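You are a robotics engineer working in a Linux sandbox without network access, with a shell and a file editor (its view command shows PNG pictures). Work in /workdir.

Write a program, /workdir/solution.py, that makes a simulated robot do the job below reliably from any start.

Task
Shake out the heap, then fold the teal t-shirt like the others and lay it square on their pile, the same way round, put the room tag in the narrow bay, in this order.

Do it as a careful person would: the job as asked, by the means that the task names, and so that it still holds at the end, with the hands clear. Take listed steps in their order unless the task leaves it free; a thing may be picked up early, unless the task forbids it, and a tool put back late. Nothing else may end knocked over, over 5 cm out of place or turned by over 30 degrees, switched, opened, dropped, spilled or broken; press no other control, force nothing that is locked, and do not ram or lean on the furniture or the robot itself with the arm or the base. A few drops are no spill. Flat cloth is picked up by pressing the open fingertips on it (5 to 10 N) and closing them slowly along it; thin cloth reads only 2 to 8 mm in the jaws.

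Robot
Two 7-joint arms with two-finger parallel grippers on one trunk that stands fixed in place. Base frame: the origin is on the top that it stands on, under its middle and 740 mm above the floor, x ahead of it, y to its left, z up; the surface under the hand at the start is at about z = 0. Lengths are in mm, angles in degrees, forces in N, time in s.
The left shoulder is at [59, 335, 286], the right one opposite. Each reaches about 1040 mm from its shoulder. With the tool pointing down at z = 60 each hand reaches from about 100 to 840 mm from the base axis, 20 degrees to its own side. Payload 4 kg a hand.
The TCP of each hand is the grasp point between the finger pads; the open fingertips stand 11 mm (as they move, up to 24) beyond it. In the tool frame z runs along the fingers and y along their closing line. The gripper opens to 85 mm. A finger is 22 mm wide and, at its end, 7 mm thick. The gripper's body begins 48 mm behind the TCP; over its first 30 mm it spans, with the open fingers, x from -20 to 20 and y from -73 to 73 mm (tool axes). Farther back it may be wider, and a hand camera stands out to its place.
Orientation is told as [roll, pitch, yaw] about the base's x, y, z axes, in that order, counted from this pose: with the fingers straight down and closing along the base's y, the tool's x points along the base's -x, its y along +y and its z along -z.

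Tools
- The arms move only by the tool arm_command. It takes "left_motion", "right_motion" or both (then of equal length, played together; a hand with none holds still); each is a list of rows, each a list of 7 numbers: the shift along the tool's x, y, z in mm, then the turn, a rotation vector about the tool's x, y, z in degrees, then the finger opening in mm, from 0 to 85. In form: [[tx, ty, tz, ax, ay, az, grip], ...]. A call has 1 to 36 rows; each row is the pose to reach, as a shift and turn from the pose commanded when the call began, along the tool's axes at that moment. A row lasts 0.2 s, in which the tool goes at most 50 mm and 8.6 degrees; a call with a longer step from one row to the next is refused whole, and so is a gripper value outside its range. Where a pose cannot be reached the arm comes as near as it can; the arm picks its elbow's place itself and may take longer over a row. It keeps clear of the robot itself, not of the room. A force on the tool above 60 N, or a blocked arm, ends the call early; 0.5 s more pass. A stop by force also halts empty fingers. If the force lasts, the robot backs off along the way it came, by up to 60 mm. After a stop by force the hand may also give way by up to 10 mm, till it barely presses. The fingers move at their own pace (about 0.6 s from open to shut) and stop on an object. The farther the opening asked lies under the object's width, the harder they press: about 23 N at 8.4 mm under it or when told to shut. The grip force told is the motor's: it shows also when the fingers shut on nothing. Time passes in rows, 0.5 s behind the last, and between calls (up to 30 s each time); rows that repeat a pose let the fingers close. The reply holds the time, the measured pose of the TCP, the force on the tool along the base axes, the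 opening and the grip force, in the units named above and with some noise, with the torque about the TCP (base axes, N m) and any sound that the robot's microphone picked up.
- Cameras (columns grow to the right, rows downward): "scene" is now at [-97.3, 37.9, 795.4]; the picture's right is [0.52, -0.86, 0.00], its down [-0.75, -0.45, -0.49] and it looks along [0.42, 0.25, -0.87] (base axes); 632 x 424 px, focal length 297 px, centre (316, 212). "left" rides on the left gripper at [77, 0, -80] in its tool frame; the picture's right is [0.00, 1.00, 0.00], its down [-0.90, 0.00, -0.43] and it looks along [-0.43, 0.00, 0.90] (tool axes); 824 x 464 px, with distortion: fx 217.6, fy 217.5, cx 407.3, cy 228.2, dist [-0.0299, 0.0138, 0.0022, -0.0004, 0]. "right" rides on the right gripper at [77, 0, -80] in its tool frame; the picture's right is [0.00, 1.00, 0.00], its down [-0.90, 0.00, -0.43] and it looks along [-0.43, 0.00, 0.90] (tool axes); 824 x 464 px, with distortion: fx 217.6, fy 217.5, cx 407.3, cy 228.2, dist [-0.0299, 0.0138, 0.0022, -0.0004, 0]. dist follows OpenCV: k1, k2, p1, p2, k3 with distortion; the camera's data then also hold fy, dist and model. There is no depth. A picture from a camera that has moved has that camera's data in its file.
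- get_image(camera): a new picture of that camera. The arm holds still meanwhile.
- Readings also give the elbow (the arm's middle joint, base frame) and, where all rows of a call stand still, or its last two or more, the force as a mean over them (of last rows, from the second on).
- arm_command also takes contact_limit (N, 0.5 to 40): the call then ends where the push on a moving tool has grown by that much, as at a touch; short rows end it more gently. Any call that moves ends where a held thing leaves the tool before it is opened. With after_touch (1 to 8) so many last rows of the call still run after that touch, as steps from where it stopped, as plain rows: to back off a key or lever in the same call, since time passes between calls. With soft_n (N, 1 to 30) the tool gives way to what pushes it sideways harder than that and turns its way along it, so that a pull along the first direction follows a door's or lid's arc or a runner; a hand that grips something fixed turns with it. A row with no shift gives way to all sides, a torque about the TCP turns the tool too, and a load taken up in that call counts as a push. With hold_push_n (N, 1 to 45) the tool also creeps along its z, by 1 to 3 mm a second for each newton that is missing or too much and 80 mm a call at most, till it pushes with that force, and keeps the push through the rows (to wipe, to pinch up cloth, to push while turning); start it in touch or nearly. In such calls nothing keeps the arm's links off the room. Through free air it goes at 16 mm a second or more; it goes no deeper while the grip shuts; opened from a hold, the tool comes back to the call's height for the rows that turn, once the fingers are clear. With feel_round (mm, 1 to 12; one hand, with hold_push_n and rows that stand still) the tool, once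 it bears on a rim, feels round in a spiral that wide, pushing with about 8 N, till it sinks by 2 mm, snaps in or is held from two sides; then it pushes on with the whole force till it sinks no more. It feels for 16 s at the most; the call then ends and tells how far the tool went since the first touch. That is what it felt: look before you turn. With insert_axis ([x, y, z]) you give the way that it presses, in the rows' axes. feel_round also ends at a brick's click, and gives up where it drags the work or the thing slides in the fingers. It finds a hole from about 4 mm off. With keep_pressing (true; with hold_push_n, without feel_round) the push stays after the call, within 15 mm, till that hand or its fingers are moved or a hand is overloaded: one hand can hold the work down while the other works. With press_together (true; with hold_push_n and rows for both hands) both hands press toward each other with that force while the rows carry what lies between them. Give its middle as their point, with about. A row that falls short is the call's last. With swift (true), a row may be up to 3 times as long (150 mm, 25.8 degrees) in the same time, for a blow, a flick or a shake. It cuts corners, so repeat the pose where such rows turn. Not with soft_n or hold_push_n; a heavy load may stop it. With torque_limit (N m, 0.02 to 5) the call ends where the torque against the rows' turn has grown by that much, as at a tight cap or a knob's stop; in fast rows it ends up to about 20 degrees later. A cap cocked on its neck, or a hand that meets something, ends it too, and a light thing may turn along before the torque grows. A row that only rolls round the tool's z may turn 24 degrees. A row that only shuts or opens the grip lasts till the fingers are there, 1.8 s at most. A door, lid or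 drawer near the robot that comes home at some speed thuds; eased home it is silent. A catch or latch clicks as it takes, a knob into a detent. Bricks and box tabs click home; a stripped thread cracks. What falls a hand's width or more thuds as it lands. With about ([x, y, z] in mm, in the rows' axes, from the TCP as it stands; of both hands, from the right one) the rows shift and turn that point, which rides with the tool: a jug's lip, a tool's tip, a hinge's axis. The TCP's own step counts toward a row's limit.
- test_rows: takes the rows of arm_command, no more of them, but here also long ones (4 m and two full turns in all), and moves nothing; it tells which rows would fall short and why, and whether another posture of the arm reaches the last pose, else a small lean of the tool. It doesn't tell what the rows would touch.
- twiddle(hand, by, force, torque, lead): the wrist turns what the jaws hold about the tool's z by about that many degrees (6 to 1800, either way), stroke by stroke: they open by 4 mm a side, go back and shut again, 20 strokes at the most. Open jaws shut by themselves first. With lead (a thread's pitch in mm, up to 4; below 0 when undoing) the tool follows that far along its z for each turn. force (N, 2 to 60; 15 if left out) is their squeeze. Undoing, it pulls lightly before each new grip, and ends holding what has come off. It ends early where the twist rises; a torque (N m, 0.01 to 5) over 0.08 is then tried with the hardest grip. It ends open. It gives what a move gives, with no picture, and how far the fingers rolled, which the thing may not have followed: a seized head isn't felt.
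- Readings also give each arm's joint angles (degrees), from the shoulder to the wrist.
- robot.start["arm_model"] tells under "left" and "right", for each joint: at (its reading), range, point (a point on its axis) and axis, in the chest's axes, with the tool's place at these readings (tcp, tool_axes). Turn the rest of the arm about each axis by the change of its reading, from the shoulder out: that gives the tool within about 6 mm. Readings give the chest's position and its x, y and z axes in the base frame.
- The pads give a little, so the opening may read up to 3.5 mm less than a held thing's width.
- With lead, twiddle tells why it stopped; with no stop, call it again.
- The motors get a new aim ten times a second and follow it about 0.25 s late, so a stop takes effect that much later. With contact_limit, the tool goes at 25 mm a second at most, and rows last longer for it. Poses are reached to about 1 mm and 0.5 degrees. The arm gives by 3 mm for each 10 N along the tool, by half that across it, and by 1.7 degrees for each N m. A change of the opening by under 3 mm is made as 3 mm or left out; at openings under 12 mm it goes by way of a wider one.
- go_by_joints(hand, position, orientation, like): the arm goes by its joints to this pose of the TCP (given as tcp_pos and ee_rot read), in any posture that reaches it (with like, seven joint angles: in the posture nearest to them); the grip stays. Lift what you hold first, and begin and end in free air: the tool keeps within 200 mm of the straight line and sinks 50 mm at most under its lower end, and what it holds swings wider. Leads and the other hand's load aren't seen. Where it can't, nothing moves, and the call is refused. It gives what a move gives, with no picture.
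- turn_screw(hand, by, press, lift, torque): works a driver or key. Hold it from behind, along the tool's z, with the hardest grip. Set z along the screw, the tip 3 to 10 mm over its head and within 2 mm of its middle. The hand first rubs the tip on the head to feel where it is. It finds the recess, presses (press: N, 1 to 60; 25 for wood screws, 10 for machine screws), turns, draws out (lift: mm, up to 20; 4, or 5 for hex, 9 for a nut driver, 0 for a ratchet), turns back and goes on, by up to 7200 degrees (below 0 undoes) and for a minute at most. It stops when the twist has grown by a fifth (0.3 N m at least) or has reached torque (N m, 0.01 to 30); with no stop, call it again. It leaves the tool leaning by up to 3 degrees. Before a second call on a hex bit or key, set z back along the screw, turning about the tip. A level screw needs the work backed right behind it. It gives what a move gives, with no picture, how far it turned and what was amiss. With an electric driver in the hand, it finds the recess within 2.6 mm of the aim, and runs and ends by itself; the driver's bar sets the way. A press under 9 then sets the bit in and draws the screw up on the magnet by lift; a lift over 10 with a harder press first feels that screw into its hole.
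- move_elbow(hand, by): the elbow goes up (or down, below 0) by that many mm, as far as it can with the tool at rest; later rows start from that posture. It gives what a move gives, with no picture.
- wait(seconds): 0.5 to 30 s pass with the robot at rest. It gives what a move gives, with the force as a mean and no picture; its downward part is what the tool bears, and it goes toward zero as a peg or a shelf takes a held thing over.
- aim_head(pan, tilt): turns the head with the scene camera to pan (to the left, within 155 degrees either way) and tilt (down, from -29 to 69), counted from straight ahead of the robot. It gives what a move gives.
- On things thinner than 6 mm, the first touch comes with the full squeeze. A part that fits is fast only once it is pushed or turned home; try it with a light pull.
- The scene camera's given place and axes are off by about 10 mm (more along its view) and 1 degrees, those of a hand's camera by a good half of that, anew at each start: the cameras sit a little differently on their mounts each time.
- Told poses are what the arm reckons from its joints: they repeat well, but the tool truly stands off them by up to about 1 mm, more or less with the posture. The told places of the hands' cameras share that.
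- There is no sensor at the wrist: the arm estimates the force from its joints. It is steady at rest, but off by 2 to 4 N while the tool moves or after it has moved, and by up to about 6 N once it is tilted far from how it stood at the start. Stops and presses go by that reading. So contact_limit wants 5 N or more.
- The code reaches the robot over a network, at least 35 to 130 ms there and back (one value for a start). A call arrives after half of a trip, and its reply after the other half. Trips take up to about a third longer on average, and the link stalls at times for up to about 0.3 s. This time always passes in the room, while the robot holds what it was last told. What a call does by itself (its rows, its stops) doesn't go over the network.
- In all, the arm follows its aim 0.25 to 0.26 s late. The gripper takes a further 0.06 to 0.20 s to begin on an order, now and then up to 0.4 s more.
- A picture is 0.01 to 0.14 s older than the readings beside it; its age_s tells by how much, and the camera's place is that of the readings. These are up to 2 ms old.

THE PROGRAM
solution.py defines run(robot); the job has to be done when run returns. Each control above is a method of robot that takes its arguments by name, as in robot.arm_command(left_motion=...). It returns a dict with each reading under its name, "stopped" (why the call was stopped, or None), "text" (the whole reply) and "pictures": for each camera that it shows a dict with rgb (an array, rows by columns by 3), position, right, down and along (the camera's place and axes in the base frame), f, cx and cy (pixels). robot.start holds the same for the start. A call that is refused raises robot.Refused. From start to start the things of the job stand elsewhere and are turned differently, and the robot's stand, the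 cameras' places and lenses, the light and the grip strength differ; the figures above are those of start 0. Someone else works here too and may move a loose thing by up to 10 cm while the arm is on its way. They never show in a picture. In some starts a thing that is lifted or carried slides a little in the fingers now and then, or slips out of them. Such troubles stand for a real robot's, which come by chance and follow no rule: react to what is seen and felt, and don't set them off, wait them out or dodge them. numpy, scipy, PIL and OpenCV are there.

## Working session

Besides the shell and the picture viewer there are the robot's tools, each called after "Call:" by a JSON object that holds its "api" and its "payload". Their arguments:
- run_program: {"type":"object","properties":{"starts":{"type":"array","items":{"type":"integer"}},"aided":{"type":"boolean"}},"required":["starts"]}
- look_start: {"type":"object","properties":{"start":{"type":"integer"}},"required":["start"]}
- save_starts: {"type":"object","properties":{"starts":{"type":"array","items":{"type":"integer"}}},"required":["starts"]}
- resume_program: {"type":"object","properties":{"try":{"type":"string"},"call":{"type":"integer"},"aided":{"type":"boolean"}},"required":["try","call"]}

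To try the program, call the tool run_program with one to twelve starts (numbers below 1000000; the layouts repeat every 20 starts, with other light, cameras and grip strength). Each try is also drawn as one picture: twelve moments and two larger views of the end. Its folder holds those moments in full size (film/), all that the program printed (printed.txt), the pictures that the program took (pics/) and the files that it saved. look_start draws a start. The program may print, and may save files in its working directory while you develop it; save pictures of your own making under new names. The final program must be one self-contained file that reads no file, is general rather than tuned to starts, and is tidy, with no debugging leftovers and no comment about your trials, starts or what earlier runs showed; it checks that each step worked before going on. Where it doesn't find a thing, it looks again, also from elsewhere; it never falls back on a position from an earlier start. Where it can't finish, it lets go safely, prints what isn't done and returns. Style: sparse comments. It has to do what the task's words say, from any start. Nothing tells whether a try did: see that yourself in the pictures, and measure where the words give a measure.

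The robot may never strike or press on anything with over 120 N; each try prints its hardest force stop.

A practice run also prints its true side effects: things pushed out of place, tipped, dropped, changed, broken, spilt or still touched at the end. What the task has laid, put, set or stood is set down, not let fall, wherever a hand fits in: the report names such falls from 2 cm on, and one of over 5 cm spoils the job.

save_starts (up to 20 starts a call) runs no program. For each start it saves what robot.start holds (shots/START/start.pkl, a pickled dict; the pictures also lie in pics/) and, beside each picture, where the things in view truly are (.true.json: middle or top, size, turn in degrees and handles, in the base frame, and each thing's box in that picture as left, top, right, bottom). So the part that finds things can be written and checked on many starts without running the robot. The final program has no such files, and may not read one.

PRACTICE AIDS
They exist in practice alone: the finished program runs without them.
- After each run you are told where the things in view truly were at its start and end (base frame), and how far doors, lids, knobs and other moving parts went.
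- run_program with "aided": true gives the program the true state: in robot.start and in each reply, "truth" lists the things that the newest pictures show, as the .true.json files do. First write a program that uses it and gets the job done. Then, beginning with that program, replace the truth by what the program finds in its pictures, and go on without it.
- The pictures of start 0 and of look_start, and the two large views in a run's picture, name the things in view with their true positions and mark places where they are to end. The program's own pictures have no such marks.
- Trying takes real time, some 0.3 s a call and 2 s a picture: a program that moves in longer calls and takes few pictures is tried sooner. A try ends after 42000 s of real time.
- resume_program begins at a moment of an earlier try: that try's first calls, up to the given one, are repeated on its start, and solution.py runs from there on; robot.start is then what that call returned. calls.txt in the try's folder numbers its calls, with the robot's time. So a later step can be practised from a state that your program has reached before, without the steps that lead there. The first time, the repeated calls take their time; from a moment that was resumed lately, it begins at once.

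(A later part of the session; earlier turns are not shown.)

```bash
cd /workdir && cat src/debug.py src/vision.py src/things.py
```

```text
import os, time, pickle  #DBG
_T0 = time.time()  #DBG
def log(*a):  #DBG
    if os.environ.get("MOCK"): return print(*a)  #DBG
    with open("log.txt", "a") as f: print("[%d]" % (time.time() - _T0), *a, file=f)  #DBG
_N = [0]  #DBG
def snap(name, im, marks=(), lines=()):  #DBG
    im = np.ascontiguousarray(im[:, :, ::-1])  #DBG
    for l in lines: cv2.polylines(im, [np.round(to_cells(l)).astype(np.int32)], True, (0, 0, 255), 1)  #DBG
    for m in marks: cv2.circle(im, tuple(np.round(to_cells(m)).astype(int).tolist()), 2, (0, 255, 255), -1)  #DBG
    _N[0] += 1  #DBG
    cv2.imwrite(os.environ.get("MOCK", ".") + "/s%02d_%s.jpg" % (_N[0], name), im)  #DBG


CELL, MAP_ORIGIN, MAP_SIZE = 1.5, np.array([-150.0, -600.0]), (800, 1050)
MAP_XY = MAP_ORIGIN + CELL * np.stack(np.meshgrid(*map(np.arange, MAP_SIZE), indexing="ij"), -1)


def to_cells(xy):
    """Base x, y as OpenCV's column, row of the map."""
    return ((np.asarray(xy, float) - MAP_ORIGIN) / CELL)[..., ::-1]


def to_base(cells):
    return MAP_ORIGIN + CELL * np.asarray(cells, float)[..., ::-1]


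def disc(radius):
    size = 2 * int(round(radius / CELL)) + 1
    return cv2.getStructuringElement(cv2.MORPH_ELLIPSE, (size, size))


class View:
    """A picture with its camera's place, corrected by a shift and a turn on the mount."""

    def __init__(self, camera, picture, mount=np.zeros(6)):
        self.camera, self.picture = camera, picture
        told = np.array([picture["right"], picture["down"], picture["along"]], float).T
        self.position = np.asarray(picture["position"], float) + told @ mount[:3]
        self.axes = told @ Rotation.from_rotvec(mount[3:], degrees=True).as_matrix()
        self.focal = np.array([picture["f"], picture.get("fy", picture["f"])])
        self.centre = np.array([picture["cx"], picture["cy"]])

    def rays(self, xy, z=0.0):
        local = (xy - self.position[:2]) @ self.axes[:2] + (z - self.position[2]) * self.axes[2]
        return local / np.maximum(local[..., 2:], 1.0)

    def meet(self, rays, z=0.0):
        d = rays @ self.axes.T
        return self.position[:2] + d[..., :2] * (z - self.position[2]) / d[..., 2:]

    def sample(self, xy, z=0.0):
        """The colours at these places of a level plane, and where they can be seen."""
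        rays = self.rays(xy, z).astype(np.float32)
        x, y = np.clip(rays[..., 0], -3, 3), np.clip(rays[..., 1], -3, 3)
        k1, k2, p1, p2, k3 = map(float, self.picture.get("dist", np.zeros(5)))
        r2 = x * x + y * y
        gain = 1 + r2 * (k1 + r2 * (k2 + r2 * k3))
        u = np.float32(self.centre[0] + self.focal[0] * (x * gain + 2 * p1 * x * y + p2 * (r2 + 2 * x * x)))
        v = np.float32(self.centre[1] + self.focal[1] * (y * gain + p1 * (r2 + 2 * y * y) + 2 * p2 * x * y))
        rgb = np.ascontiguousarray(self.picture["rgb"], np.uint8)
        seen = (u > 1) & (u < rgb.shape[1] - 2) & (v > 1) & (v < rgb.shape[0] - 2)
        if self.camera != "scene":
            seen &= y < 0.2  # the fingers fill the rest
        return cv2.remap(rgb, u, v, cv2.INTER_CUBIC), seen

    def top(self, z=0.0):
        return self.sample(MAP_XY, z)


def chroma(rgb):
    f = cv2.GaussianBlur(rgb.astype(np.float32), (0, 0), 1.0) + 4
    return np.log(f[..., 0] / f[..., 1]), np.log(f[..., 1] / f[..., 2]), f[..., 1]


def wood_mask(rgb, seen):
    red, yellow, light = chroma(rgb)
    warm = seen & (red > 0.05) & (red < 0.55) & (yellow > 0.1) & (yellow < 0.8) & (light > 60)
    if not warm.any():
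        return warm.astype(np.uint8)
    wood = seen & (abs(red - np.median(red[warm])) < 0.12) & (abs(yellow - np.median(yellow[warm])) < 0.2)
    return cv2.morphologyEx(wood.astype(np.uint8), cv2.MORPH_CLOSE, disc(5))


def teal_mask(rgb):
    f = cv2.GaussianBlur(rgb.astype(np.float32), (0, 0), 0.7)
    r, g, b = f[..., 0], f[..., 1], f[..., 2]
    teal = ((g + b) / 2 - r) / (r + g + b + 20)
    core = (teal > 0.1) & (b > 0.72 * g) & (g > 0.68 * b)
    core = cv2.morphologyEx(core.astype(np.uint8), cv2.MORPH_OPEN, disc(1.5))
    return (cv2.dilate(core, disc(4.5)) > 0) & (teal > 0.02)


def outline_of(mask, least=0.0):
    """The largest patch's outline, anticlockwise, a point every 3 mm."""
    contours = cv2.findContours(mask.astype(np.uint8), cv2.RETR_EXTERNAL, cv2.CHAIN_APPROX_NONE)[0]
    if not contours or max(map(cv2.contourArea, contours)) * CELL ** 2 <= least:
        return None
    points = to_base(max(contours, key=cv2.contourArea)[:, 0])
    if cv2.contourArea(points.astype(np.float32), True) < 0:
        points = points[::-1]
    points = sum(np.roll(points, k, 0) for k in range(-1, 2)) / 3
    points = np.vstack([points, points[:1]])
    run = np.r_[0, np.cumsum(np.linalg.norm(np.diff(points, axis=0), axis=1))]
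    at = np.linspace(0, run[-1], int(run[-1] / 3), endpoint=False)
    return np.stack([np.interp(at, run, points[:, k]) for k in (0, 1)], 1)


def area_of(outline):
    return cv2.contourArea(outline.astype(np.float32))


def middle_of(outline):
    m = cv2.moments(outline.astype(np.float32))
    return np.array([m["m10"], m["m01"]]) / m["m00"]


def inward_at(outline, i, reach=7):
    return left_of(unit(outline[(i + reach) % len(outline)] - outline[i - reach]))


def grain_of(view):
    rgb, seen = view.top()
    seen &= np.linalg.norm(MAP_XY - view.position[:2], axis=-1) < 1.3 * view.position[2]
    light = np.log(chroma(rgb)[2])
    return light - cv2.GaussianBlur(light, (0, 0), 6), cv2.erode(wood_mask(rgb, seen), np.ones((45, 45)))


def match_grain(a, b, half=20, search=16):
    """Pairs of places at which two maps show the same marks in the wood."""
    rim = half + search
    both = np.pad((a[1] & b[1])[rim + 1:-rim - 1, rim + 1:-rim - 1], rim + 1)
    marks = cv2.goodFeaturesToTrack(a[0], 50, 0.02, 22, mask=both, blockSize=15)
    pairs = []
    for c, r in [] if marks is None else marks.reshape(-1, 2).astype(int):
        score = cv2.matchTemplate(b[0][r - rim:r + rim + 1, c - rim:c + rim + 1],
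                                  a[0][r - half:r + half + 1, c - half:c + half + 1], cv2.TM_CCOEFF_NORMED)
        i, j = np.unravel_index(score.argmax(), score.shape)
        best = score[i, j]
        if best < 0.6 or not (0 < i < 2 * search and 0 < j < 2 * search):
            continue
        fine = [(hi - lo) / (4 * best - 2 * hi - 2 * lo + 1e-9)
                for lo, hi in ((score[i - 1, j], score[i + 1, j]), (score[i, j - 1], score[i, j + 1]))]
        score[max(i - 4, 0):i + 5, max(j - 4, 0):j + 5] = -1
        if best - score.max() > 0.06:
            pairs.append([MAP_XY[r, c], MAP_XY[r, c] + CELL * (np.array([i, j]) + fine - search)])
    return np.array(pairs).reshape(-1, 2, 2)


class Eyes:
    CAMERAS = ("left", "right", "scene")

    def __init__(self, robot):
        self.robot = robot
        self.mount = {c: np.zeros(6) for c in self.CAMERAS}

    def view(self, camera, picture=None):
        if picture is None:
            reply = self.robot.get_image(camera=camera)
            picture = reply["pictures"][camera]
            for t in reply.get("truth", []):  #DBG
                if "teal" in t["name"]: self.truth = t; log("TRUTH", camera, np.array(t["own_corners"] + [t["neck"]]).astype(int).tolist(), t["lies_open"], t["top_z"], t["corners"])  #DBG
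        return View(camera, picture, self.mount[camera])

    def calibrate(self, views):
        """Find how the cameras sit on their mounts, so that all views agree on the table's grain."""
        spread = np.array([8, 8, 8, 0.8, 0.8, 0.8])
        for loss in ("soft_l1", "cauchy"):
            grains = [grain_of(v) for v in views]
            ties = []
            for i, j in itertools.combinations(range(len(views)), 2):
                pairs = match_grain(grains[i], grains[j])
                if len(pairs):
                    ties.append((i, j, views[i].rays(pairs[:, 0]), views[j].rays(pairs[:, 1])))

            def misfit(x):
                mount = dict(zip(self.CAMERAS, x.reshape(3, 6)))
                moved = [View(v.camera, v.picture, mount[v.camera]) for v in views]
                gaps = [(moved[i].meet(a) - moved[j].meet(b)).ravel() for i, j, a, b in ties]
                return np.concatenate(gaps + [(x.reshape(3, 6) / spread).ravel()])

            fit = least_squares(misfit, np.ravel([self.mount[c] for c in self.CAMERAS]), loss=loss)
            self.mount = dict(zip(self.CAMERAS, fit.x.reshape(3, 6)))
            views = [self.view(v.camera, v.picture) for v in views]
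        log("CALIB", len(fit.fun) // 2, np.median(abs(fit.fun)).round(2), fit.x.reshape(3, 6).round(2).tolist())  #DBG
        return views


def teal_outline(views, z=4.0):
    """The outline of what every view that sees a place shows as teal."""
    teal, bare = np.zeros(MAP_SIZE, bool), np.zeros(MAP_SIZE, bool)
    for view in views:
        rgb, seen = view.top(z)
        mask = teal_mask(rgb)
        red, yellow, _ = chroma(rgb)
        teal |= seen & mask
        bare |= seen & ~mask & (red > 0.02) & (yellow > 0.1)
    return outline_of(cv2.morphologyEx((teal & ~bare).astype(np.uint8), cv2.MORPH_OPEN, disc(3)), 3000)


class Frame:
    """A place on the table with a heading: y runs along the heading and x to its left."""

    def __init__(self, origin, angle, length=0.0, width=0.0):
        self.origin, self.angle = np.asarray(origin, float), angle
        self.length, self.width = length, width
        self.ahead = direction(angle)
        self.left = left_of(self.ahead)

    def at(self, x, y):
        return self.origin + np.multiply.outer(x, self.left) + np.multiply.outer(y, self.ahead)

    def local(self, xy):
        offset = np.asarray(xy, float) - self.origin
        return offset @ self.left, offset @ self.ahead

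    def corners(self):
        return self.at(np.array([1, -1, -1, 1]) * self.width / 2, np.array([1, 1, -1, -1]) * self.length / 2)


def read_map(values, xy):
    cells = to_cells(xy).astype(np.float32).reshape(-1, xy.shape[-2], 2)
    return cv2.remap(values.astype(np.float32), cells[..., 0], cells[..., 1], cv2.INTER_LINEAR).reshape(xy.shape[:-1])


def fit_pattern(values, x, y, weight, guess, shift, turn):
    """The frame near the guess in which the weighted points gather the most from a map, and that mean."""
    for step, angles in ((3.0, np.arange(-turn, turn + 0.1, 1.0)), (0.75, np.arange(-1, 1.1, 0.25))):
        dx, dy = (g.ravel() for g in np.meshgrid(*(np.arange(-s, s + 0.1, step) for s in shift)))
        found = []
        for angle in guess.angle + angles:
            frame = Frame(guess.origin, angle)
            score = read_map(values, frame.at(x + dx[:, None], y + dy[:, None])) @ weight / abs(weight).sum()
            found.append((score.max(), angle, frame.at(dx[score.argmax()], dy[score.argmax()])))
        best, angle, origin = max(found, key=lambda f: f[0])
        guess, shift = Frame(origin, angle, guess.length, guess.width), np.minimum(shift, 3)
    return guess, best


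def box_of(points):
    """The tightest box round some points, headed along its longer side."""
    centre, size, angle = cv2.minAreaRect(points.astype(np.float32))
    return Frame(centre, angle + 90 * (size[1] > size[0]), max(size), min(size))


def find_table(view):
    """A frame along the table's right edge, level with the trunk."""
    rgb, seen = view.top()
    redness = np.clip(chroma(rgb)[0], 0.1, 0.8) * seen
    wood = wood_mask(rgb, seen) > 0
    values = np.where(seen, redness - np.median(redness[wood]) if wood.any() else 0, 0)
    x, y = (g.ravel() for g in np.meshgrid([-22, -13, -4, 4, 13, 22], np.arange(-240, 241, 12.0)))
    weight = np.where(x < 0, 1.0, -1.0)
    guess = Frame(Frame((0, 0), 45).at(-450, 280), 45)
    edge, score = fit_pattern(np.maximum(values, 0), x, y, weight, guess, (210, 0), 12)
    log("TABLE", edge.origin.round(), edge.angle, round(score, 3))  #DBG
    return Frame(edge.at(0, edge.local((0, 0))[1]), edge.angle) if score > 0.05 else None


def find_pile(view):
    """The top shirt of the pile, headed towards its collar."""
    rgb, seen = view.top(PILE_TOP - 8)
    red, yellow, light = chroma(rgb)
    wood = wood_mask(rgb, seen) > 0
    if not wood.any():
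        return None
    red, yellow = red - np.median(red[wood]), yellow - np.median(yellow[wood])
    mask = seen & (yellow > 0.3) & (red < 0.02) & (red > -0.4) & (light > 0.6 * np.median(light[wood]))
    outline = outline_of(cv2.morphologyEx(mask.astype(np.uint8), cv2.MORPH_OPEN, disc(3)), 25000)
    if outline is None or read_map(cv2.erode(seen.astype(np.uint8), disc(4.5)), outline).min() < 1:
        return None
    box = box_of(outline)
    x, y = box.local(outline)
    flanks = abs(y) < 0.3 * box.length
    slope = np.mean([np.polyfit(y[flanks & (side * x > 0)], x[flanks & (side * x > 0)], 1)[0] for side in (1, -1)])
    box = Frame(box.origin, box.angle + np.degrees(slope))
    x, y = box.local(outline)
    pile = Frame(box.at((x.min() + x.max()) / 2, (y.min() + y.max()) / 2), box.angle, np.ptp(y), np.ptp(x))
    x, y = pile.local(outline)
    if y[(abs(x) < 75) & (y > 0)].mean() > -y[(abs(x) < 75) & (y < 0)].mean():  # the neckline dips, the fold doesn't
        pile = Frame(pile.origin, pile.angle + 180, pile.length, pile.width)
    return pile if 200 < pile.length < 260 and 165 < pile.width < 215 else None


def find_bay(view, guess, shift=24, turn=6):
    """The narrow bay by its bright rims, headed across it towards the pile."""
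    rgb, seen = view.top(RIM_TOP)
    light = np.log(chroma(rgb)[2])
    ridge = np.clip(light - cv2.GaussianBlur(light, (0, 0), 3), -0.12, 0.12) * cv2.erode(seen.astype(np.uint8), disc(12))
    ridge[cv2.dilate(teal_mask(rgb).astype(np.uint8), disc(7)) > 0] = 0
    long, short = np.arange(-105, 106, 5.0), np.arange(-30, 100, 4.0)
    points = [(a, b) for a in long for b in (-32, 31)] + [(a, b) for a in (-110.5, 110.5) for b in short]
    x, y = np.array(points).T
    bay, score = fit_pattern(ridge, x, y, np.ones(len(x)), guess, (shift, shift), turn)
    log("BAY", bay.origin.round(), bay.angle, round(score, 3))  #DBG
    return bay if score > 0.03 else None


def find_tag(view, near, within, z=TAG_HEIGHT):
    """The pale block nearest to a place."""
    rgb, seen = view.top(z)
    red, yellow, light = chroma(rgb)
    around = (np.linalg.norm(MAP_XY - near, axis=-1) < within + 60) & seen
    wood = (wood_mask(rgb, seen) > 0) & around
    if not wood.any():
        return None
    shade = cv2.blur(light * wood, (81, 81)) / (cv2.blur(wood.astype(np.float32), (81, 81)) + 1e-6)
    red, yellow = red - np.median(red[wood]), yellow - np.median(yellow[wood])
    pale = around & (red < -0.08) & (red > -0.4) & (abs(yellow) < 0.22) & (light > 0.8 * shade)
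    pale = cv2.morphologyEx(pale.astype(np.uint8), cv2.MORPH_OPEN, disc(1.5))
    pale = cv2.morphologyEx(cv2.morphologyEx(pale, cv2.MORPH_CLOSE, disc(6)), cv2.MORPH_OPEN, disc(7.5))
    boxes = [box_of(to_base(c[:, 0])) for c in cv2.findContours(pale, cv2.RETR_EXTERNAL, cv2.CHAIN_APPROX_NONE)[0]]
    boxes = [b for b in boxes if 62 < b.length < 92 and 24 < b.width < 46 and np.linalg.norm(b.origin - near) < within]
    return min(boxes, key=lambda b: np.linalg.norm(b.origin - near), default=None)


def find_collar(outline):
    """The neckline's middle by its shape: its index on the outline, a frame headed out of the shirt, the misfit."""
    steps = np.arange(-33, 34)
    shape = np.sign(steps) * np.interp(abs(3 * steps), NECKLINE[0], NECKLINE[1]) * 1j
    shape = shape + np.interp(abs(3 * steps), NECKLINE[0], NECKLINE[2])
    pieces = (outline @ [1, 1j])[(np.arange(len(outline))[:, None] + steps) % len(outline)]
    centred, model = pieces - pieces.mean(1, keepdims=True), shape - shape.mean()
    turn = np.exp(1j * np.angle(centred @ model.conj()))
    misfit = np.sqrt((abs(centred - turn[:, None] * model) ** 2).mean(1))
    i = int(misfit.argmin())
    origin = pieces[i].mean() - turn[i] * shape.mean()
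    log("COLLAR", round(misfit[i], 2), np.round(misfit[abs(wrap(np.arange(len(outline)) - i, len(outline))) > 15].min(initial=99), 2))  #DBG
    return i, Frame((origin.real, origin.imag), np.degrees(np.angle(turn[i]))), misfit[i]


def front_seam(views, neck, z=3.0):
    """How clearly the deep seam of the collar's front shows below a neckline."""
    t = np.radians(np.arange(-65, 66, 4.0))
    found = []
    for view in views:
        rgb, seen = view.top(z)
        if read_map(seen, neck.at(np.array([-60, 60, -60, 60]), np.array([0, 0, -75, -75]))).min() < 1:
            continue
        light = np.log(chroma(rgb)[2])
        valley = np.clip(cv2.GaussianBlur(light, (0, 0), 3) - light, -0.05, 0.05)
        scores = [read_map(valley, neck.at(dx + wide * np.sin(t), -8 - deep * np.cos(t))).mean()
                  for dx in (-4, -2, 0, 2, 4) for wide in (50, 53, 56, 59, 62) for deep in range(46, 63, 2)]
        found.append(max(scores) / valley[cv2.erode(teal_mask(rgb).astype(np.uint8), disc(12)) > 0].std())
    return max(found, default=None)


def measure_open(outline, neck, angle):
    """The frame of a shirt that lies wide open with its collar roughly that way; y is 0 at the collar's tips."""
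    shirt = Frame(neck.origin, angle)
    for _ in range(2):
        x, y = shirt.local(outline)
        sides = [x[(y < -215) & (y > -320) & (side * x > 0)] for side in (1, -1)]
        if min(map(len, sides)) < 20:
            return None
        sides = [np.median(s) for s in sides]
        shirt = Frame(neck.origin, heading(neck.origin - shirt.at(np.mean(sides), -268)))
    x, y = shirt.local(outline)
    hem = y[(abs(x) < 65) & (y < -200)]
    log("OPEN", "sides", np.round(sides), "angle", round(shirt.angle, 1), round(neck.angle), "y", y.min().round(), y.max().round(), "hem", hem.max(initial=-999).round(), "x", x.min().round(), x.max().round(), "area", round(area_of(outline)))  #DBG
    if not (290 < np.ptp(sides) < 350 and len(hem) and hem.max() < -375 and abs(wrap(shirt.angle - angle)) < 18):
        return None
    return Frame(shirt.at(0, y.max()), shirt.angle, y.max() - np.median(hem), np.ptp(sides))


def measure_folded(outline, frame):
    """The box in which a folded shirt lies, from the lines of its two sides; headed nearly like the frame."""
    x, y = frame.local(outline)
    flanks = abs(y - (y.min() + y.max()) / 2) < 0.36 * np.ptp(y)
    lines = np.array([np.polyfit(y[part], x[part], 1) for part in (flanks & (x > x.mean()), flanks & (x < x.mean()))])
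    slope, offset = lines.mean(0)
    frame = Frame(frame.at(offset, 0), frame.angle + np.degrees(np.arctan(slope)))
    x, y = frame.local(outline)
    return Frame(frame.at(0, (y.min() + y.max()) / 2), frame.angle, np.ptp(y), 2 * np.median(abs(x[flanks])))
```

```bash
cd /workdir && cat mk.sh mock1.py && cat msheet.py offl.py && tail -30 /tmp/m13.txt | cut -c1-260
```

```text
# usage: mk.sh FLAT starts...
F=$1; shift
for n in "$@"; do echo $n; done | xargs -P2 -I{} sh -c "FLAT=$F timeout 560 python mock1.py {} 2>&1 | sed -e 's/ F \[0, 0, 0\]//g' > /tmp/m{}.txt"
for n in "$@"; do echo "--- $n"; grep -A1 -E '!!|SETBACK|Traceback|Error|^==|PLACE|FINAL|TAG IN|PACKAGE|File' /tmp/m$n.txt | grep -v '^--' | cut -c1-200; done
"""Offline stand-in: kinematics + single-layer PBD cloth + crude renderer. For logic tests only."""
import pickle,json,glob,sys,os,numpy as np,cv2
from kin import *
R0=np.diag([-1.,1,-1])
EDGE={0:-335,3:-435,11:-435,18:-435,**{k:-385 for k in(1,2,5,9,10,15,17,19)},**{k:-485 for k in(4,6,7,8,12,16,13,14)}}
def uv(u,v): return np.array([u-v,u+v])/2**.5
def dirn(a): return np.array([np.cos(np.radians(a)),np.sin(np.radians(a))])
SHAPE=np.array([(-157,-224),(157,-224),(157,45),(170,15),(207,68),(145,185),(54,216),(30,200),(-30,200),(-54,216),(-145,185),(-207,68),(-170,15),(-157,45)],np.float32)
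class Cloth:
    def __init__(s,h=15.6):
        I,J=np.meshgrid(np.arange(-15,16),np.arange(-14,14),indexing='ij');P=np.stack([I*h,J*16.],-1)
        ok=np.array([[cv2.pointPolygonTest(SHAPE,tuple(map(float,p)),True)>-6 for p in r] for r in P])
        idx=-np.ones(ok.shape,int);idx[ok]=np.arange(ok.sum());s.rest=P[ok];s.sets=[]
        def at(di,dj): return np.pad(idx,2,constant_values=-1)[2+di:2+di+ok.shape[0],2+dj:2+dj+ok.shape[1]]
        for di,dj,k in((1,0,1),(0,1,1),(1,1,.8),(1,-1,.8),(2,0,.01),(0,2,.01)):
            B=at(di,dj);m=ok&(B>=0);c=((I//max(di,1)) if di else (J//dj))%2
            for par in(0,1):
                a,b=idx[m&(c==par)],B[m&(c==par)];s.sets.append((a,b,np.linalg.norm(s.rest[a]-s.rest[b],axis=1),k))
        q=np.stack([idx,at(1,0),at(1,1),at(0,1)],-1).reshape(-1,4);t=np.vstack([q[:,[0,1,2]],q[:,[0,2,3]],q[:,[0,1,3]],q[:,[1,2,3]]]);s.tri=t[(t>=0).all(1)]
        s.x=np.c_[s.rest,np.ones(len(s.rest))];s.v=s.x*0;s.pins={};s.floor=lambda x:np.ones(len(x));s.calm=0
        near=lambda p:int(np.argmin(np.linalg.norm(s.rest-p,axis=1)))
        s.own=[near(p) for p in((-157,-208),(157,-208),(232,68),(-232,68))];s.neck=near((0,192))
    def step(s,T,targets):
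        n=int(T*600);dt=T/n;x,v=s.x,s.v
        ids=np.concatenate([s.pins[h][0] for h in targets]+[np.zeros(0,int)]).astype(int)
        if not len(ids) and s.calm>2: return
        a0=x[ids].copy();a1=np.vstack([targets[h] for h in targets]+[np.zeros((0,3))])
        for k in range(n):
            if k%10==0: fl=s.floor(x)
            v[:,2]-=9810*dt;v*=1-4*dt;p=x+v*dt;goal=a0+(a1-a0)*(k+1)/n;p[ids]=goal
            for a,b,L,st in s.sets:
                d=p[b]-p[a];l=np.sqrt((d*d).sum(1))+1e-9;d*=(st*.5*(1-L/l))[:,None];p[a]+=d;p[b]-=d
                if st==1:p[ids]=goal
            pen=np.maximum(fl-p[:,2],0);p[:,2]+=np.minimum(pen,2);t=p[:,:2]-x[:,:2];l=np.sqrt((t*t).sum(1))+1e-9
            p[:,:2]-=t*np.minimum(1,1.2*np.minimum(pen,1)/l)[:,None];p[ids]=goal
            v=(p-x)/dt;x=p
        s.x,s.v=x,v;s.calm=0 if len(ids) else s.calm+1
class Mock:
    class Refused(Exception):pass
    def __init__(s,n,seed=0):
        s.rng=np.random.default_rng(n+seed);n%=20
        s.start=pickle.load(open(f'/workdir/shots/{n}/start.pkl','rb'));s.T={}
        for f in glob.glob(f'/workdir/shots/{n}/pics/*.true.json'):
            for t in json.load(open(f))['things']: s.T[t['name']]=t
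        b=s.T['narrow bay'];e=dirn(b['yaw']);f=np.array([-e[1],e[0]]);c=np.array(b['top'][:2])
        for k,p,sz,z in(('washing tray',c+127*f-2.5*e,[226,320,18],[0,18]),('folded yellow t-shirt',c+153*f,[189,229,21],[27,48]),('folded red t-shirt',c+158*f,[189,229,21],[4,28])):
            s.T.setdefault(k,dict(name=k,centre=[*p,np.mean(z)],size=sz,yaw=b['yaw'],foot_top_z=z))
        s.arm={h:Arm(s.start['arm_model'][h]) for h in('left','right')}
        s.w={'left':85.,'right':85.};s.t=0;s.swept={h:set() for h in s.w};s.tagheld=None;s.edge=EDGE[n];s.awake=0;s.drop=None;s.warn={}
        s.scene=dict(s.start['pictures']['scene']);s.head=np.array(s.start['head pan, tilt'],float)
        g=lambda sx,sy:cv2.GaussianBlur(s.rng.normal(size=(1400,1400)).astype(np.float32),(0,0),sx,sigmaY=sy)
        a,b=g(1.5,9),g(3,3);s.tex=np.clip(np.array([205,155,105.])*(1+.05*a/a.std()+.03*b/b.std())[...,None],0,255).astype(np.uint8)
        c=s.cloth=Cloth();H=np.array(s.T['teal t-shirt']['centre'][:2]);own=np.array(s.T['teal t-shirt']['own_corners'])[:,:2]
        e=(own[2]-own[3])/np.linalg.norm(own[2]-own[3]);f=np.array([-e[1],e[0]]);r=c.rest
        px=r[:,0]*.47;py=r[:,1]*.25-15*(abs(r[:,0])>150)
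        c.x=np.c_[H+px[:,None]*e+py[:,None]*f,16+13*np.sin(r[:,0]/9)*np.sin(r[:,1]/7.3)*(abs(r[:,0])<170)];c.calm=9;c.floor=s.height
        s.start=dict(s.start);s.start['pictures']={k:s.render(k) for k in s.start['pictures']};s.start['truth']=s.truth()
    def boxes(s):
        T=s.T;t=T['washing tray'];b=T['narrow bay'];out=[(t['centre'][:2],t['size'][:2],t['yaw'],0,18,(190,125,70)),(b['top'][:2],b['size'],b['yaw'],17,18,(165,105,58))]
        for k,c in(('folded red t-shirt',(170,35,35)),('folded yellow t-shirt',(230,190,45)),('red tape gun',(200,60,25)),('room tag',(240,225,170))):
            if k in T: t=T[k];out.append((t['centre'][:2],t['size'][:2],t['yaw'],*t['foot_top_z'],c))
        return out
    def height(s,x):
        z=np.ones(len(x))
        for c,sz,yaw,z0,z1,_ in s.boxes()[:4]:
            d=dirn(yaw);q=x[:,:2]-c;m=(abs(q@d)<sz[0]/2)&(abs(q@[-d[1],d[0]])<sz[1]/2);z[m]=np.maximum(z[m],z1+1)
        z[(x[:,1]-x[:,0])/2**.5<s.edge]=-740
        return z
    def truth(s):
        c=s.cloth;t=s.T['teal t-shirt'];t.update(centre=c.x.mean(0).round().tolist(),own_corners=c.x[c.own].round().tolist(),neck=c.x[c.neck].round().tolist(),top_z=c.x[:,2].max().round(),lies_open=0)
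        return [dict(t) for t in s.T.values()]
    def render(s,cam):
        if cam=='scene': p=dict(s.scene)
        else:
            x,R=s.arm[cam].fk(s.arm[cam].q)[:2];a=np.radians(25.5)
            p=dict(position=x+R@[77,0,-80],right=R@[0,1,0],down=R@[-np.cos(a),0,-np.sin(a)],along=R@[-np.sin(a),0,np.cos(a)],f=217.6,fy=217.6,cx=407.,cy=228.,dist=[0.]*5,rgb=np.zeros((464,824,3)))
        H,W=p['rgb'].shape[:2];A=np.array([p['right'],p['down'],p['along']],float);o=np.array(p['position'],float)
        U,V=np.meshgrid((np.arange(W)-p['cx'])/p['f'],(np.arange(H)-p['cy'])/p['f']);d=np.stack([U,V,U*0+1],-1)@A
        k=-o[2]/np.minimum(d[...,2],-1e-3);X,Y=o[0]+k*d[...,0],o[1]+k*d[...,1];u,v=(X+Y)/2**.5,(Y-X)/2**.5
        im=cv2.remap(s.tex,np.float32(np.clip(v+700,0,1399)),np.float32(np.clip(u+350,0,1399)),1)
        im[(v<s.edge)|(u>930)|(u<-350)]=(120,50,18);im[v>s.edge+860]=(170,200,110)
        def pr(P):
            q=(np.asarray(P,float)-o)@A.T;z=np.maximum(q[...,2:],5);return np.int32(np.clip(q[...,:2]/z*p['f']+[p['cx'],p['cy']],-5000,5000)*8),q[...,2]
        for c,sz,yaw,z0,z1,col in s.boxes():
            e=dirn(yaw);f=np.array([-e[1],e[0]]);C=np.array([c+a*sz[0]/2*e+b*sz[1]/2*f for a,b in((1,1),(1,-1),(-1,-1),(-1,1))])
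            lo,dl=pr(np.c_[C,[z0]*4]);hi,_=pr(np.c_[C,[z1]*4])
            if dl.min()<5: continue
            cv2.fillConvexPoly(im,cv2.convexHull(np.vstack([lo,hi])),[.8*x for x in col],cv2.LINE_AA,3);cv2.fillConvexPoly(im,hi,col,cv2.LINE_AA,3)
        c=s.cloth;P,dep=pr(c.x);t=c.tri;N=np.cross(c.x[t[:,1]]-c.x[t[:,0]],c.x[t[:,2]]-c.x[t[:,0]]);sh=.6+.4*abs(N[:,2])/(np.linalg.norm(N,axis=1)+1e-9)
        for i in np.argsort(c.x[t,2].mean(1)):
            if dep[t[i]].min()>10: cv2.fillConvexPoly(im,P[t[i]],(25*sh[i],130*sh[i],135*sh[i]),8,3)
        if cam!='scene': im[int(228+.22*217):,200:620]=20
        p['rgb']=im;return p
    def reply(s,**k):
        d={'t':s.t,'stopped':None,'text':'','truth':s.truth(),'pictures':{},'head pan, tilt':list(s.head)}
        for h,a in s.arm.items():
            p,R,P,A=a.fk(a.q);held=s.cloth.pins.get(h)
            w=max(s.w[h],0.1 if held is None else 2.4);w=max(w,s.tagheld[1]) if s.tagheld and s.tagheld[0]==h else w
            d.update({h+'_tcp_pos':list(p.round(1)),h+'_ee_rot':list(Rot.from_matrix(R@R0).as_euler('xyz',degrees=True)),h+'_width':w,h+'_contact_force':[0,0,0],h+'_finger_force':23 if w>s.w[h] else 0,h+'_joint angles':list(a.q),h+'_elbow':list(P[3])})
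        d.update(k);return d
    def tick(s,T):
        c=s.cloth;tg={}
        for h,a in s.arm.items():
            p,R=a.fk(a.q)[:2];w=s.w[h];tip=p+R[:,2]*(np.sqrt(57.15**2-(w/2-5.2)**2)-32.9);q=(c.x-tip)@R
            low=tip[2]<s.height(tip[None])[0]+14
            if s.drop and s.t>s.drop[1] and h==s.drop[0] and h in c.pins: print('  MOCK slip',h);del c.pins[h];s.drop=None
            if h in c.pins:
                if w>10: del c.pins[h]
            elif w>8: s.swept[h]=(s.swept[h] if low else set())|(set(np.flatnonzero((abs(q[:,0])<13)&(abs(q[:,1])<w/2+4)&(q[:,2]<14)&(q[:,2]>-45))) if low else set())
            elif s.swept[h]:
                ids=np.array(sorted(s.swept[h]));s.swept[h]=set();y=q[ids,1]
                c.pins[h]=(ids,np.c_[q[ids,0],(y-y.mean())*.15,-3-.7*(np.ptp(y)/2-abs(y-(y.max()+y.min())/2))])
            if h in c.pins: tg[h]=tip+c.pins[h][1]@R.T
            t=s.T['room tag'];g=(np.array(t['centre'])-p)@R;e=np.r_[dirn(t['yaw']),0];ww=75*abs(e@R[:,1])+32*abs(np.cross([0,0,1],e)@R[:,1])
            if s.tagheld and s.tagheld[0]==h:
                cen=p+R@s.tagheld[2];e=R@s.tagheld[3];t.update(centre=cen.tolist(),yaw=np.degrees(np.arctan2(e[1],e[0])),foot_top_z=[cen[2]-8.5,cen[2]+8.5])
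                if w>s.tagheld[1]: s.tagheld=None;print('  MOCK tag let go',cen.round(),round(t['yaw']),'bay',s.T['narrow bay']);t['foot_top_z']=[max(z,19) for z in t['foot_top_z']] if cen[2]>12 else t['foot_top_z']
            elif not s.tagheld and abs(g[0])<16 and abs(g[1])<45 and -10<g[2]<30 and w<ww: g[1]=0;s.tagheld=(h,ww,g,e@R)
            if np.hypot(*tip[:2])<75: s.warn['MAST']=(h,tip.round())
        if len(tg)==2:
            (a,_),(b,_)=c.pins['left'],c.pins['right'];ex=np.linalg.norm(tg['left'].mean(0)-tg['right'].mean(0))-np.linalg.norm(c.rest[a][:,None]-c.rest[b],axis=-1).min()
            if ex>25: s.warn['STRETCH']=max(s.warn.get('STRETCH',0),round(ex))
        (pl,Rl),(pr,Rr)=[a.fk(a.q)[:2] for a in s.arm.values()]
        B=np.array([[0,0,0],[0,45,-60],[0,-45,-60],[75,0,-90],[0,0,-130],[0,0,-220],[0,0,-310]]);r=np.array([15,30,30,32,48,48,50])
        gap=(np.linalg.norm((pl+B@Rl.T)[:,None]-(pr+B@Rr.T),axis=-1)-r[:,None]-r).min()
        if gap<10: s.warn['HANDS']=min(s.warn.get('HANDS',(99,)),(round(gap),pl.round().tolist(),pr.round().tolist()))
        s.awake+=T*(bool(tg) or c.calm<=2);c.step(T,tg);s.t+=T
    def arm_command(s,left_motion=None,right_motion=None,**kw):
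        M={h:m for h,m in(('left',left_motion),('right',right_motion)) if m}
        base={h:s.arm[h].fk(s.arm[h].q)[:2] for h in M};n=len(list(M.values())[0]);assert n<=36 and all(len(m)==n for m in M.values())
        k=3 if kw.get('swift') else 1;worst={};assert not(kw.get('swift') and kw.get('hold_push_n'))
        for h,m in M.items():
            m=np.array([[0]*7]+m);assert np.linalg.norm(np.diff(m[:,:3],axis=0),axis=1).max()<=50*k;assert 0<=m[:,6].min() and m[:,6].max()<=85
            r=Rot.from_rotvec(m[:,3:6],degrees=True);d=(r[:-1].inv()*r[1:]).as_rotvec(degrees=True)
            assert np.linalg.norm(d,axis=1).max()<=8.6*k,d
        for i in range(n):
            for h,m in M.items():
                p=base[h][0]+base[h][1]@m[i][:3];R=base[h][1]@Rot.from_rotvec(m[i][3:6],degrees=True).as_matrix()
                if kw.get('hold_push_n'): p=p+R[:,2]*(p[2]-s.height(p[None])[0]-22*-R[2,2])/-R[2,2]
                a=s.arm[h];q,e,er,P=a.ik(p,R);dq=np.abs(q-a.q).max();a.q=q;s.w[h]=m[i][6]
                if e>3 or er>2 or dq>25*k: worst[h]=(i,n,p.round(),round(e),round(er),round(dq),q.round())
            s.tick(.2)
        for h,w in worst.items():print('  !!SHORT',h,*w)
        s.tick(.4);s.tick(.4)
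        if s.warn: print('  !!',s.warn);s.warn={}
        return s.reply()
    def get_image(s,camera): s.tick(.15);return dict(stopped=None,text='',truth=s.truth(),pictures={camera:s.render(camera)})
    def aim_head(s,pan,tilt):
        def F(p,t): return Rot.from_euler('yz',[t,p],degrees=True).as_matrix()
        Q=F(pan,tilt)@F(*s.head).T;Z=F(pan-s.head[0],0);s.head=np.array([pan,tilt],float)
        for k in('right','down','along'): s.scene[k]=Q@s.scene[k]
        s.tick(1);return s.reply()
    def move_elbow(s,hand,by):
        a=s.arm[hand];p,R=a.fk(a.q)[:2]
        for k in range(60): a.q=a.ik(p,R,up=.3)[0]
        s.tick(1.2);return s.reply()
    def wait(s,seconds): s.tick(seconds);return s.reply()
if __name__=='__main__':
    import importlib.util,shutil
    for n in map(int,sys.argv[1:]):
        d=os.environ['MOCK']=f'/tmp/mock{n}';shutil.rmtree(d,True);os.makedirs(d)
        spec=importlib.util.spec_from_file_location('s',os.environ.get('SOL','solution.py'));S=importlib.util.module_from_spec(spec);spec.loader.exec_module(S)
        m=Mock(n)
        if os.environ.get('DROP'): h,t=os.environ['DROP'].split(',');m.drop=(h,float(t))
        c=m.cloth;near=lambda p:int(np.argmin(np.linalg.norm(c.rest-p,axis=1)));nl,nr=near((-60,192)),near((60,192))
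        def collar(o):
            i=int(np.linalg.norm(o-c.x[c.neck,:2],axis=1).argmin());d=np.linalg.norm(o[i]-c.x[c.neck,:2])
            return i,S.Frame(o[i],S.heading(-S.inward_at(o,i,20))),1 if d<25 else 6
        S.find_collar=collar;S.front_seam=lambda v,neck:0.3 if (c.x[nl,:2]-c.x[nr,:2])@neck.left>0 else 1.3
        S.find_bay=lambda v,g,*a:S.Frame(m.T['narrow bay']['top'][:2],m.T['narrow bay']['yaw']+90)
        fp=S.find_pile
        def pile(v):
            p=fp(v);return p and S.Frame(p.origin,p.angle+180*(abs(S.wrap(p.angle-135))>90),218,181)
        S.find_pile=pile
        if os.environ.get('FLAT'):
            ls=S.Job.lay_by_shoulders
            def flat(job):
                r=c.rest;c.x=np.c_[job.work.at(0,-212)+r[:,1:]*dirn(47)-r[:,:1]*dirn(137),np.ones(len(r))];c.v*=0
            def lay(job,*a): ls(job,*a);flat(job)
            S.Job.lay_by_shoulders=lay
            if os.environ['FLAT']=='2': S.Job.shake_out=lambda job,*a:flat(job)
        S.run(m);print('== start',n,'t %.0f awake %.0f'%(m.t,m.awake))
import sys,glob,cv2,numpy as np,os
# contact sheet of the program's map snaps, turned so that u is up and v is left
def rot(im,u0=-60,u1=900,v0=-540,v1=360,s=2.4):
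    U,V=np.meshgrid(np.arange(u1,u0,-s),np.arange(v1,v0,-s),indexing='ij');X,Y=(U-V)/2**.5,(U+V)/2**.5
    return cv2.remap(im,np.float32((Y+600)/1.5),np.float32((X+150)/1.5),cv2.INTER_AREA)
def make(fs,out,cols=4,**k):
    ims=[]
    for f in fs:
        r=rot(cv2.imread(f),**k);cv2.putText(r,f.split('/')[-2][-7:]+' '+os.path.basename(f)[:-4],(4,14),0,0.45,(255,255,255),1);ims.append(r)
    while len(ims)%cols: ims.append(ims[0]*0)
    cv2.imwrite(out,np.vstack([np.hstack(ims[i:i+cols]) for i in range(0,len(ims),cols)]))
if __name__=='__main__':
    make([f for f in sorted(glob.glob(sys.argv[1]+'/s[0-9]*.jpg')) if not f.endswith('R.jpg')],'view/a.png',5,s=3)
"""Offline access to a run's pictures as calibrated views."""
import os,re,glob,numpy as np,geo,importlib.util
os.environ.setdefault('MOCK','/tmp')
def module(path='solution.py'):
    spec=importlib.util.spec_from_file_location('s',path);S=importlib.util.module_from_spec(spec);spec.loader.exec_module(S);return S
def views(S,run):
    m=re.findall(r'CALIB \d+ \S+ (\[\[.*\]\])',open(run+'/log.txt').read()) if os.path.exists(run+'/log.txt') else []
    M=dict(zip(('left','right','scene'),np.array(eval(m[-1])) if m else np.zeros((3,6))))
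    out=[]
    for f in sorted(glob.glob(run+'/pics/*.png')):
        c=f[:-4].split('_')[-1];v=S.View(c,geo.load(f),M[c]);v.name=f.split('/')[-1][:-4];out.append(v)
    return out
MOVE 5  t=69.9 miss 0 l [706, 220, 122, -143, -4, -3] w 40.0 q[19,63,41,38,-38,91,-32] r [586, 133, 122, -143, 3, 2] w 40.0 q[39,62,-11,34,10,81,-8] 
MOVE 2  t=71.1 miss 0 l [706, 220, 200, -143, -4, -3] w 40.0 q[16,61,41,26,-38,102,-36] r [586, 133, 200, -143, 4, 3] w 40.0 q[39,60,-11,25,10,91,-7] 
MOVE 9 {'swift': True} t=73.7 miss 0 r [330, -560, 290, -90, -6, 5] w 40.0 q[-48,14,-10,90,2,84,128] 
MOVE 4 {'swift': True} t=75.3 miss 0 l [585, 259, 260, -188, 0, 0] w 40.0 q[29,34,39,69,-21,84,16] 
TRUTH left [[596, 332, 49], [521, 261, 49], [523, 222, 49], [593, 261, 49], [520, 330, 49]] 0 100.0 [[577.0, 505.0, 8.0], [560.0, 593.0, 2.0], [338.0, 572.0, 4.0], [352.0, 517.0, 4.0]]
FINAL x -103.0 106.0 y -118.0 115.0 box [ 1. -2.] -2.0 238 197
MOVE 2 {'swift': True} t=76.6 miss 0 r [330, -560, 290, -90, -6, 5] w 40.0 q[-48,14,-10,90,2,84,128] 
TRUTH scene [[596, 332, 49], [521, 261, 49], [523, 222, 49], [593, 261, 49], [520, 330, 49]] 0 100.0 [[577.0, 505.0, 8.0], [560.0, 593.0, 2.0], [338.0, 572.0, 4.0], [352.0, 517.0, 4.0]]
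MOVE 7 {'swift': True} t=79.0 miss 0 l [480, 330, 290, -90, 0, 0] w 40.0 q[46,25,70,88,-24,83,-65] 
ELBOW left 27 80.1500000000004 [np.float64(4.132016007192725), np.float64(15.479494184271738), np.float64(5.769548266840248), np.float64(87.01651494933303), np.float64(-1.5801002035961922), np.float64(77.57890430595151), np.float64(-88.23248854195498)]
MOVE 2 {'swift': True} t=81.4 miss 0 r [330, -560, 290, -90, -6, 5] w 40.0 q[-48,14,-10,90,2,84,128] 
TRUTH scene [[596, 332, 49], [521, 261, 49], [523, 222, 49], [593, 261, 49], [520, 330, 49]] 0 100.0 [[577.0, 505.0, 8.0], [560.0, 593.0, 2.0], [338.0, 572.0, 4.0], [352.0, 517.0, 4.0]]
TRUTH scene [[596, 332, 49], [521, 261, 49], [523, 222, 49], [593, 261, 49], [520, 330, 49]] 0 100.0 [[577.0, 505.0, 8.0], [560.0, 593.0, 2.0], [338.0, 572.0, 4.0], [352.0, 517.0, 4.0]]
TRUTH scene [[596, 332, 49], [521, 261, 49], [523, 222, 49], [593, 261, 49], [520, 330, 49]] 0 100.0 [[577.0, 505.0, 8.0], [560.0, 593.0, 2.0], [338.0, 572.0, 4.0], [352.0, 517.0, 4.0]]
TRUTH scene [[596, 332, 49], [521, 261, 49], [523, 222, 49], [593, 261, 49], [520, 330, 49]] 0 100.0 [[577.0, 505.0, 8.0], [560.0, 593.0, 2.0], [338.0, 572.0, 4.0], [352.0, 517.0, 4.0]]
MOVE 8 {'swift': True} t=88.4 miss 0 l [170, -323, 110, -137, -15, -14] w 56.0 q[62,52,-20,65,-3,56,-116] 
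TRUTH left [[596, 332, 49], [521, 261, 49], [523, 222, 49], [593, 261, 49], [520, 330, 49]] 0 100.0 [[577.0, 505.0, 8.0], [560.0, 593.0, 2.0], [338.0, 572.0, 4.0], [352.0, 517.0, 4.0]]
TAG (array([ 163.4, -333.5]), 43, 86, 35)
MOVE 1 {'swift': True} t=89.5 miss 0 l [174, -323, 70, -137, -15, -14] w 56.0 q[62,55,-20,66,-3,52,-114] 
TRUTH left [[596, 332, 49], [521, 261, 49], [523, 222, 49], [593, 261, 49], [520, 330, 49]] 0 100.0 [[577.0, 505.0, 8.0], [560.0, 593.0, 2.0], [338.0, 572.0, 4.0], [352.0, 517.0, 4.0]]
TAG (array([ 164.6, -332.7]), 43, 89, 35)
MOVE 1  t=90.7 miss 0 l [175, -322, 29, -137, -15, -14] w 56.0 q[62,58,-20,68,-2,47,-112] 
MOVE 1 {'contact_limit': 10} t=91.7 miss 0 l [176, -322, 7, -137, -15, -14] w 56.0 q[62,60,-19,69,-2,45,-112] 
MOVE 3  t=93.1 miss 0 l [176, -322, 7, -137, -15, -14] w 18.0 q[62,60,-19,69,-2,45,-112] 
SETBACK the fingers missed the tag
Not done: the fingers missed the tag
MOVE 3  t=94.5 miss 0 l [176, -322, 7, -137, -15, -14] w 50.0 q[62,60,-19,69,-2,45,-112] r [330, -560, 290, -90, -6, 5] w 50.0 q[-48,14,-10,90,2,84,128] 
MOVE 4  t=96.1 miss 0 l [176, -322, 180, -137, -15, -14] w 50.0 q[62,48,-20,58,-3,66,-116] r [330, -560, 290, -90, -6, 5] w 50.0 q[-48,14,-10,90,2,84,128] 
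MOVE 9 {'swift': True} t=98.7 miss 0 l [480, 330, 290, -90, 0, 0] w 50.0 q[3,15,4,87,-1,78,-89] 
== start 13 t 99 awake 28
```

```bash
cd /workdir && grep -n -B3 -A1 'HANDS' /tmp/m2.txt | cut -c1-260 | head -60; nproc
```

```text
50-TRUTH left [[199, -21, 1], [258, -74, 7], [259, 38, 1], [284, 18, 1], [187, -68, 1]] 0 29.0 [[601.0, 653.0, 8.0], [567.0, 736.0, 2.0], [354.0, 670.0, 4.0], [379.0, 619.0, 4.0]]
51-PILE [579. 386.] 142.0 218 181
52-MOVE 8 {'swift': True} t=53.5 miss 0 l [268, 140, 92, -39, 5, -5] w 44.0 q[57,12,18,139,-11,23,-171] r [378, 39, 92, -39, 0, 0] w 44.0 q[54,36,7,94,-6,50,96] 
53:  !! {'HANDS': (9, [268.0, 140.0, 31.0], [378.0, 39.0, 31.0])}
54-MOVE 3  t=54.9 miss 0 l [269, 140, 7, -39, 2, -1] w 44.0 q[49,30,9,140,-29,9,-153] r [378, 39, 7, -39, 0, 0] w 44.0 q[53,44,6,98,-7,38,98] 
55:  !! {'HANDS': (9, [254.0, 123.0, 23.0], [363.0, 22.0, 23.0])}
56-MOVE 8 {'hold_push_n': 7} t=57.3 miss 8 l [255, 122, -1, -39, 2, -1] w 2.4 q[54,32,10,139,-37,8,-151] r [363, 22, -1, -39, 0, 0] w 2.4 q[53,43,6,103,-7,34,98] 
57:  !! {'HANDS': (-2, [294.0, 187.0, 296.0], [388.0, 77.0, 295.0])}
58-MOVE 35  t=65.1 miss 0 l [513, 531, 293, -128, -1, -2] w 2.4 q[2,32,50,70,-25,91,-8] r [416, 419, 293, -128, 13, 28] w 2.4 q[68,55,19,25,-18,69,-8] 
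2
```

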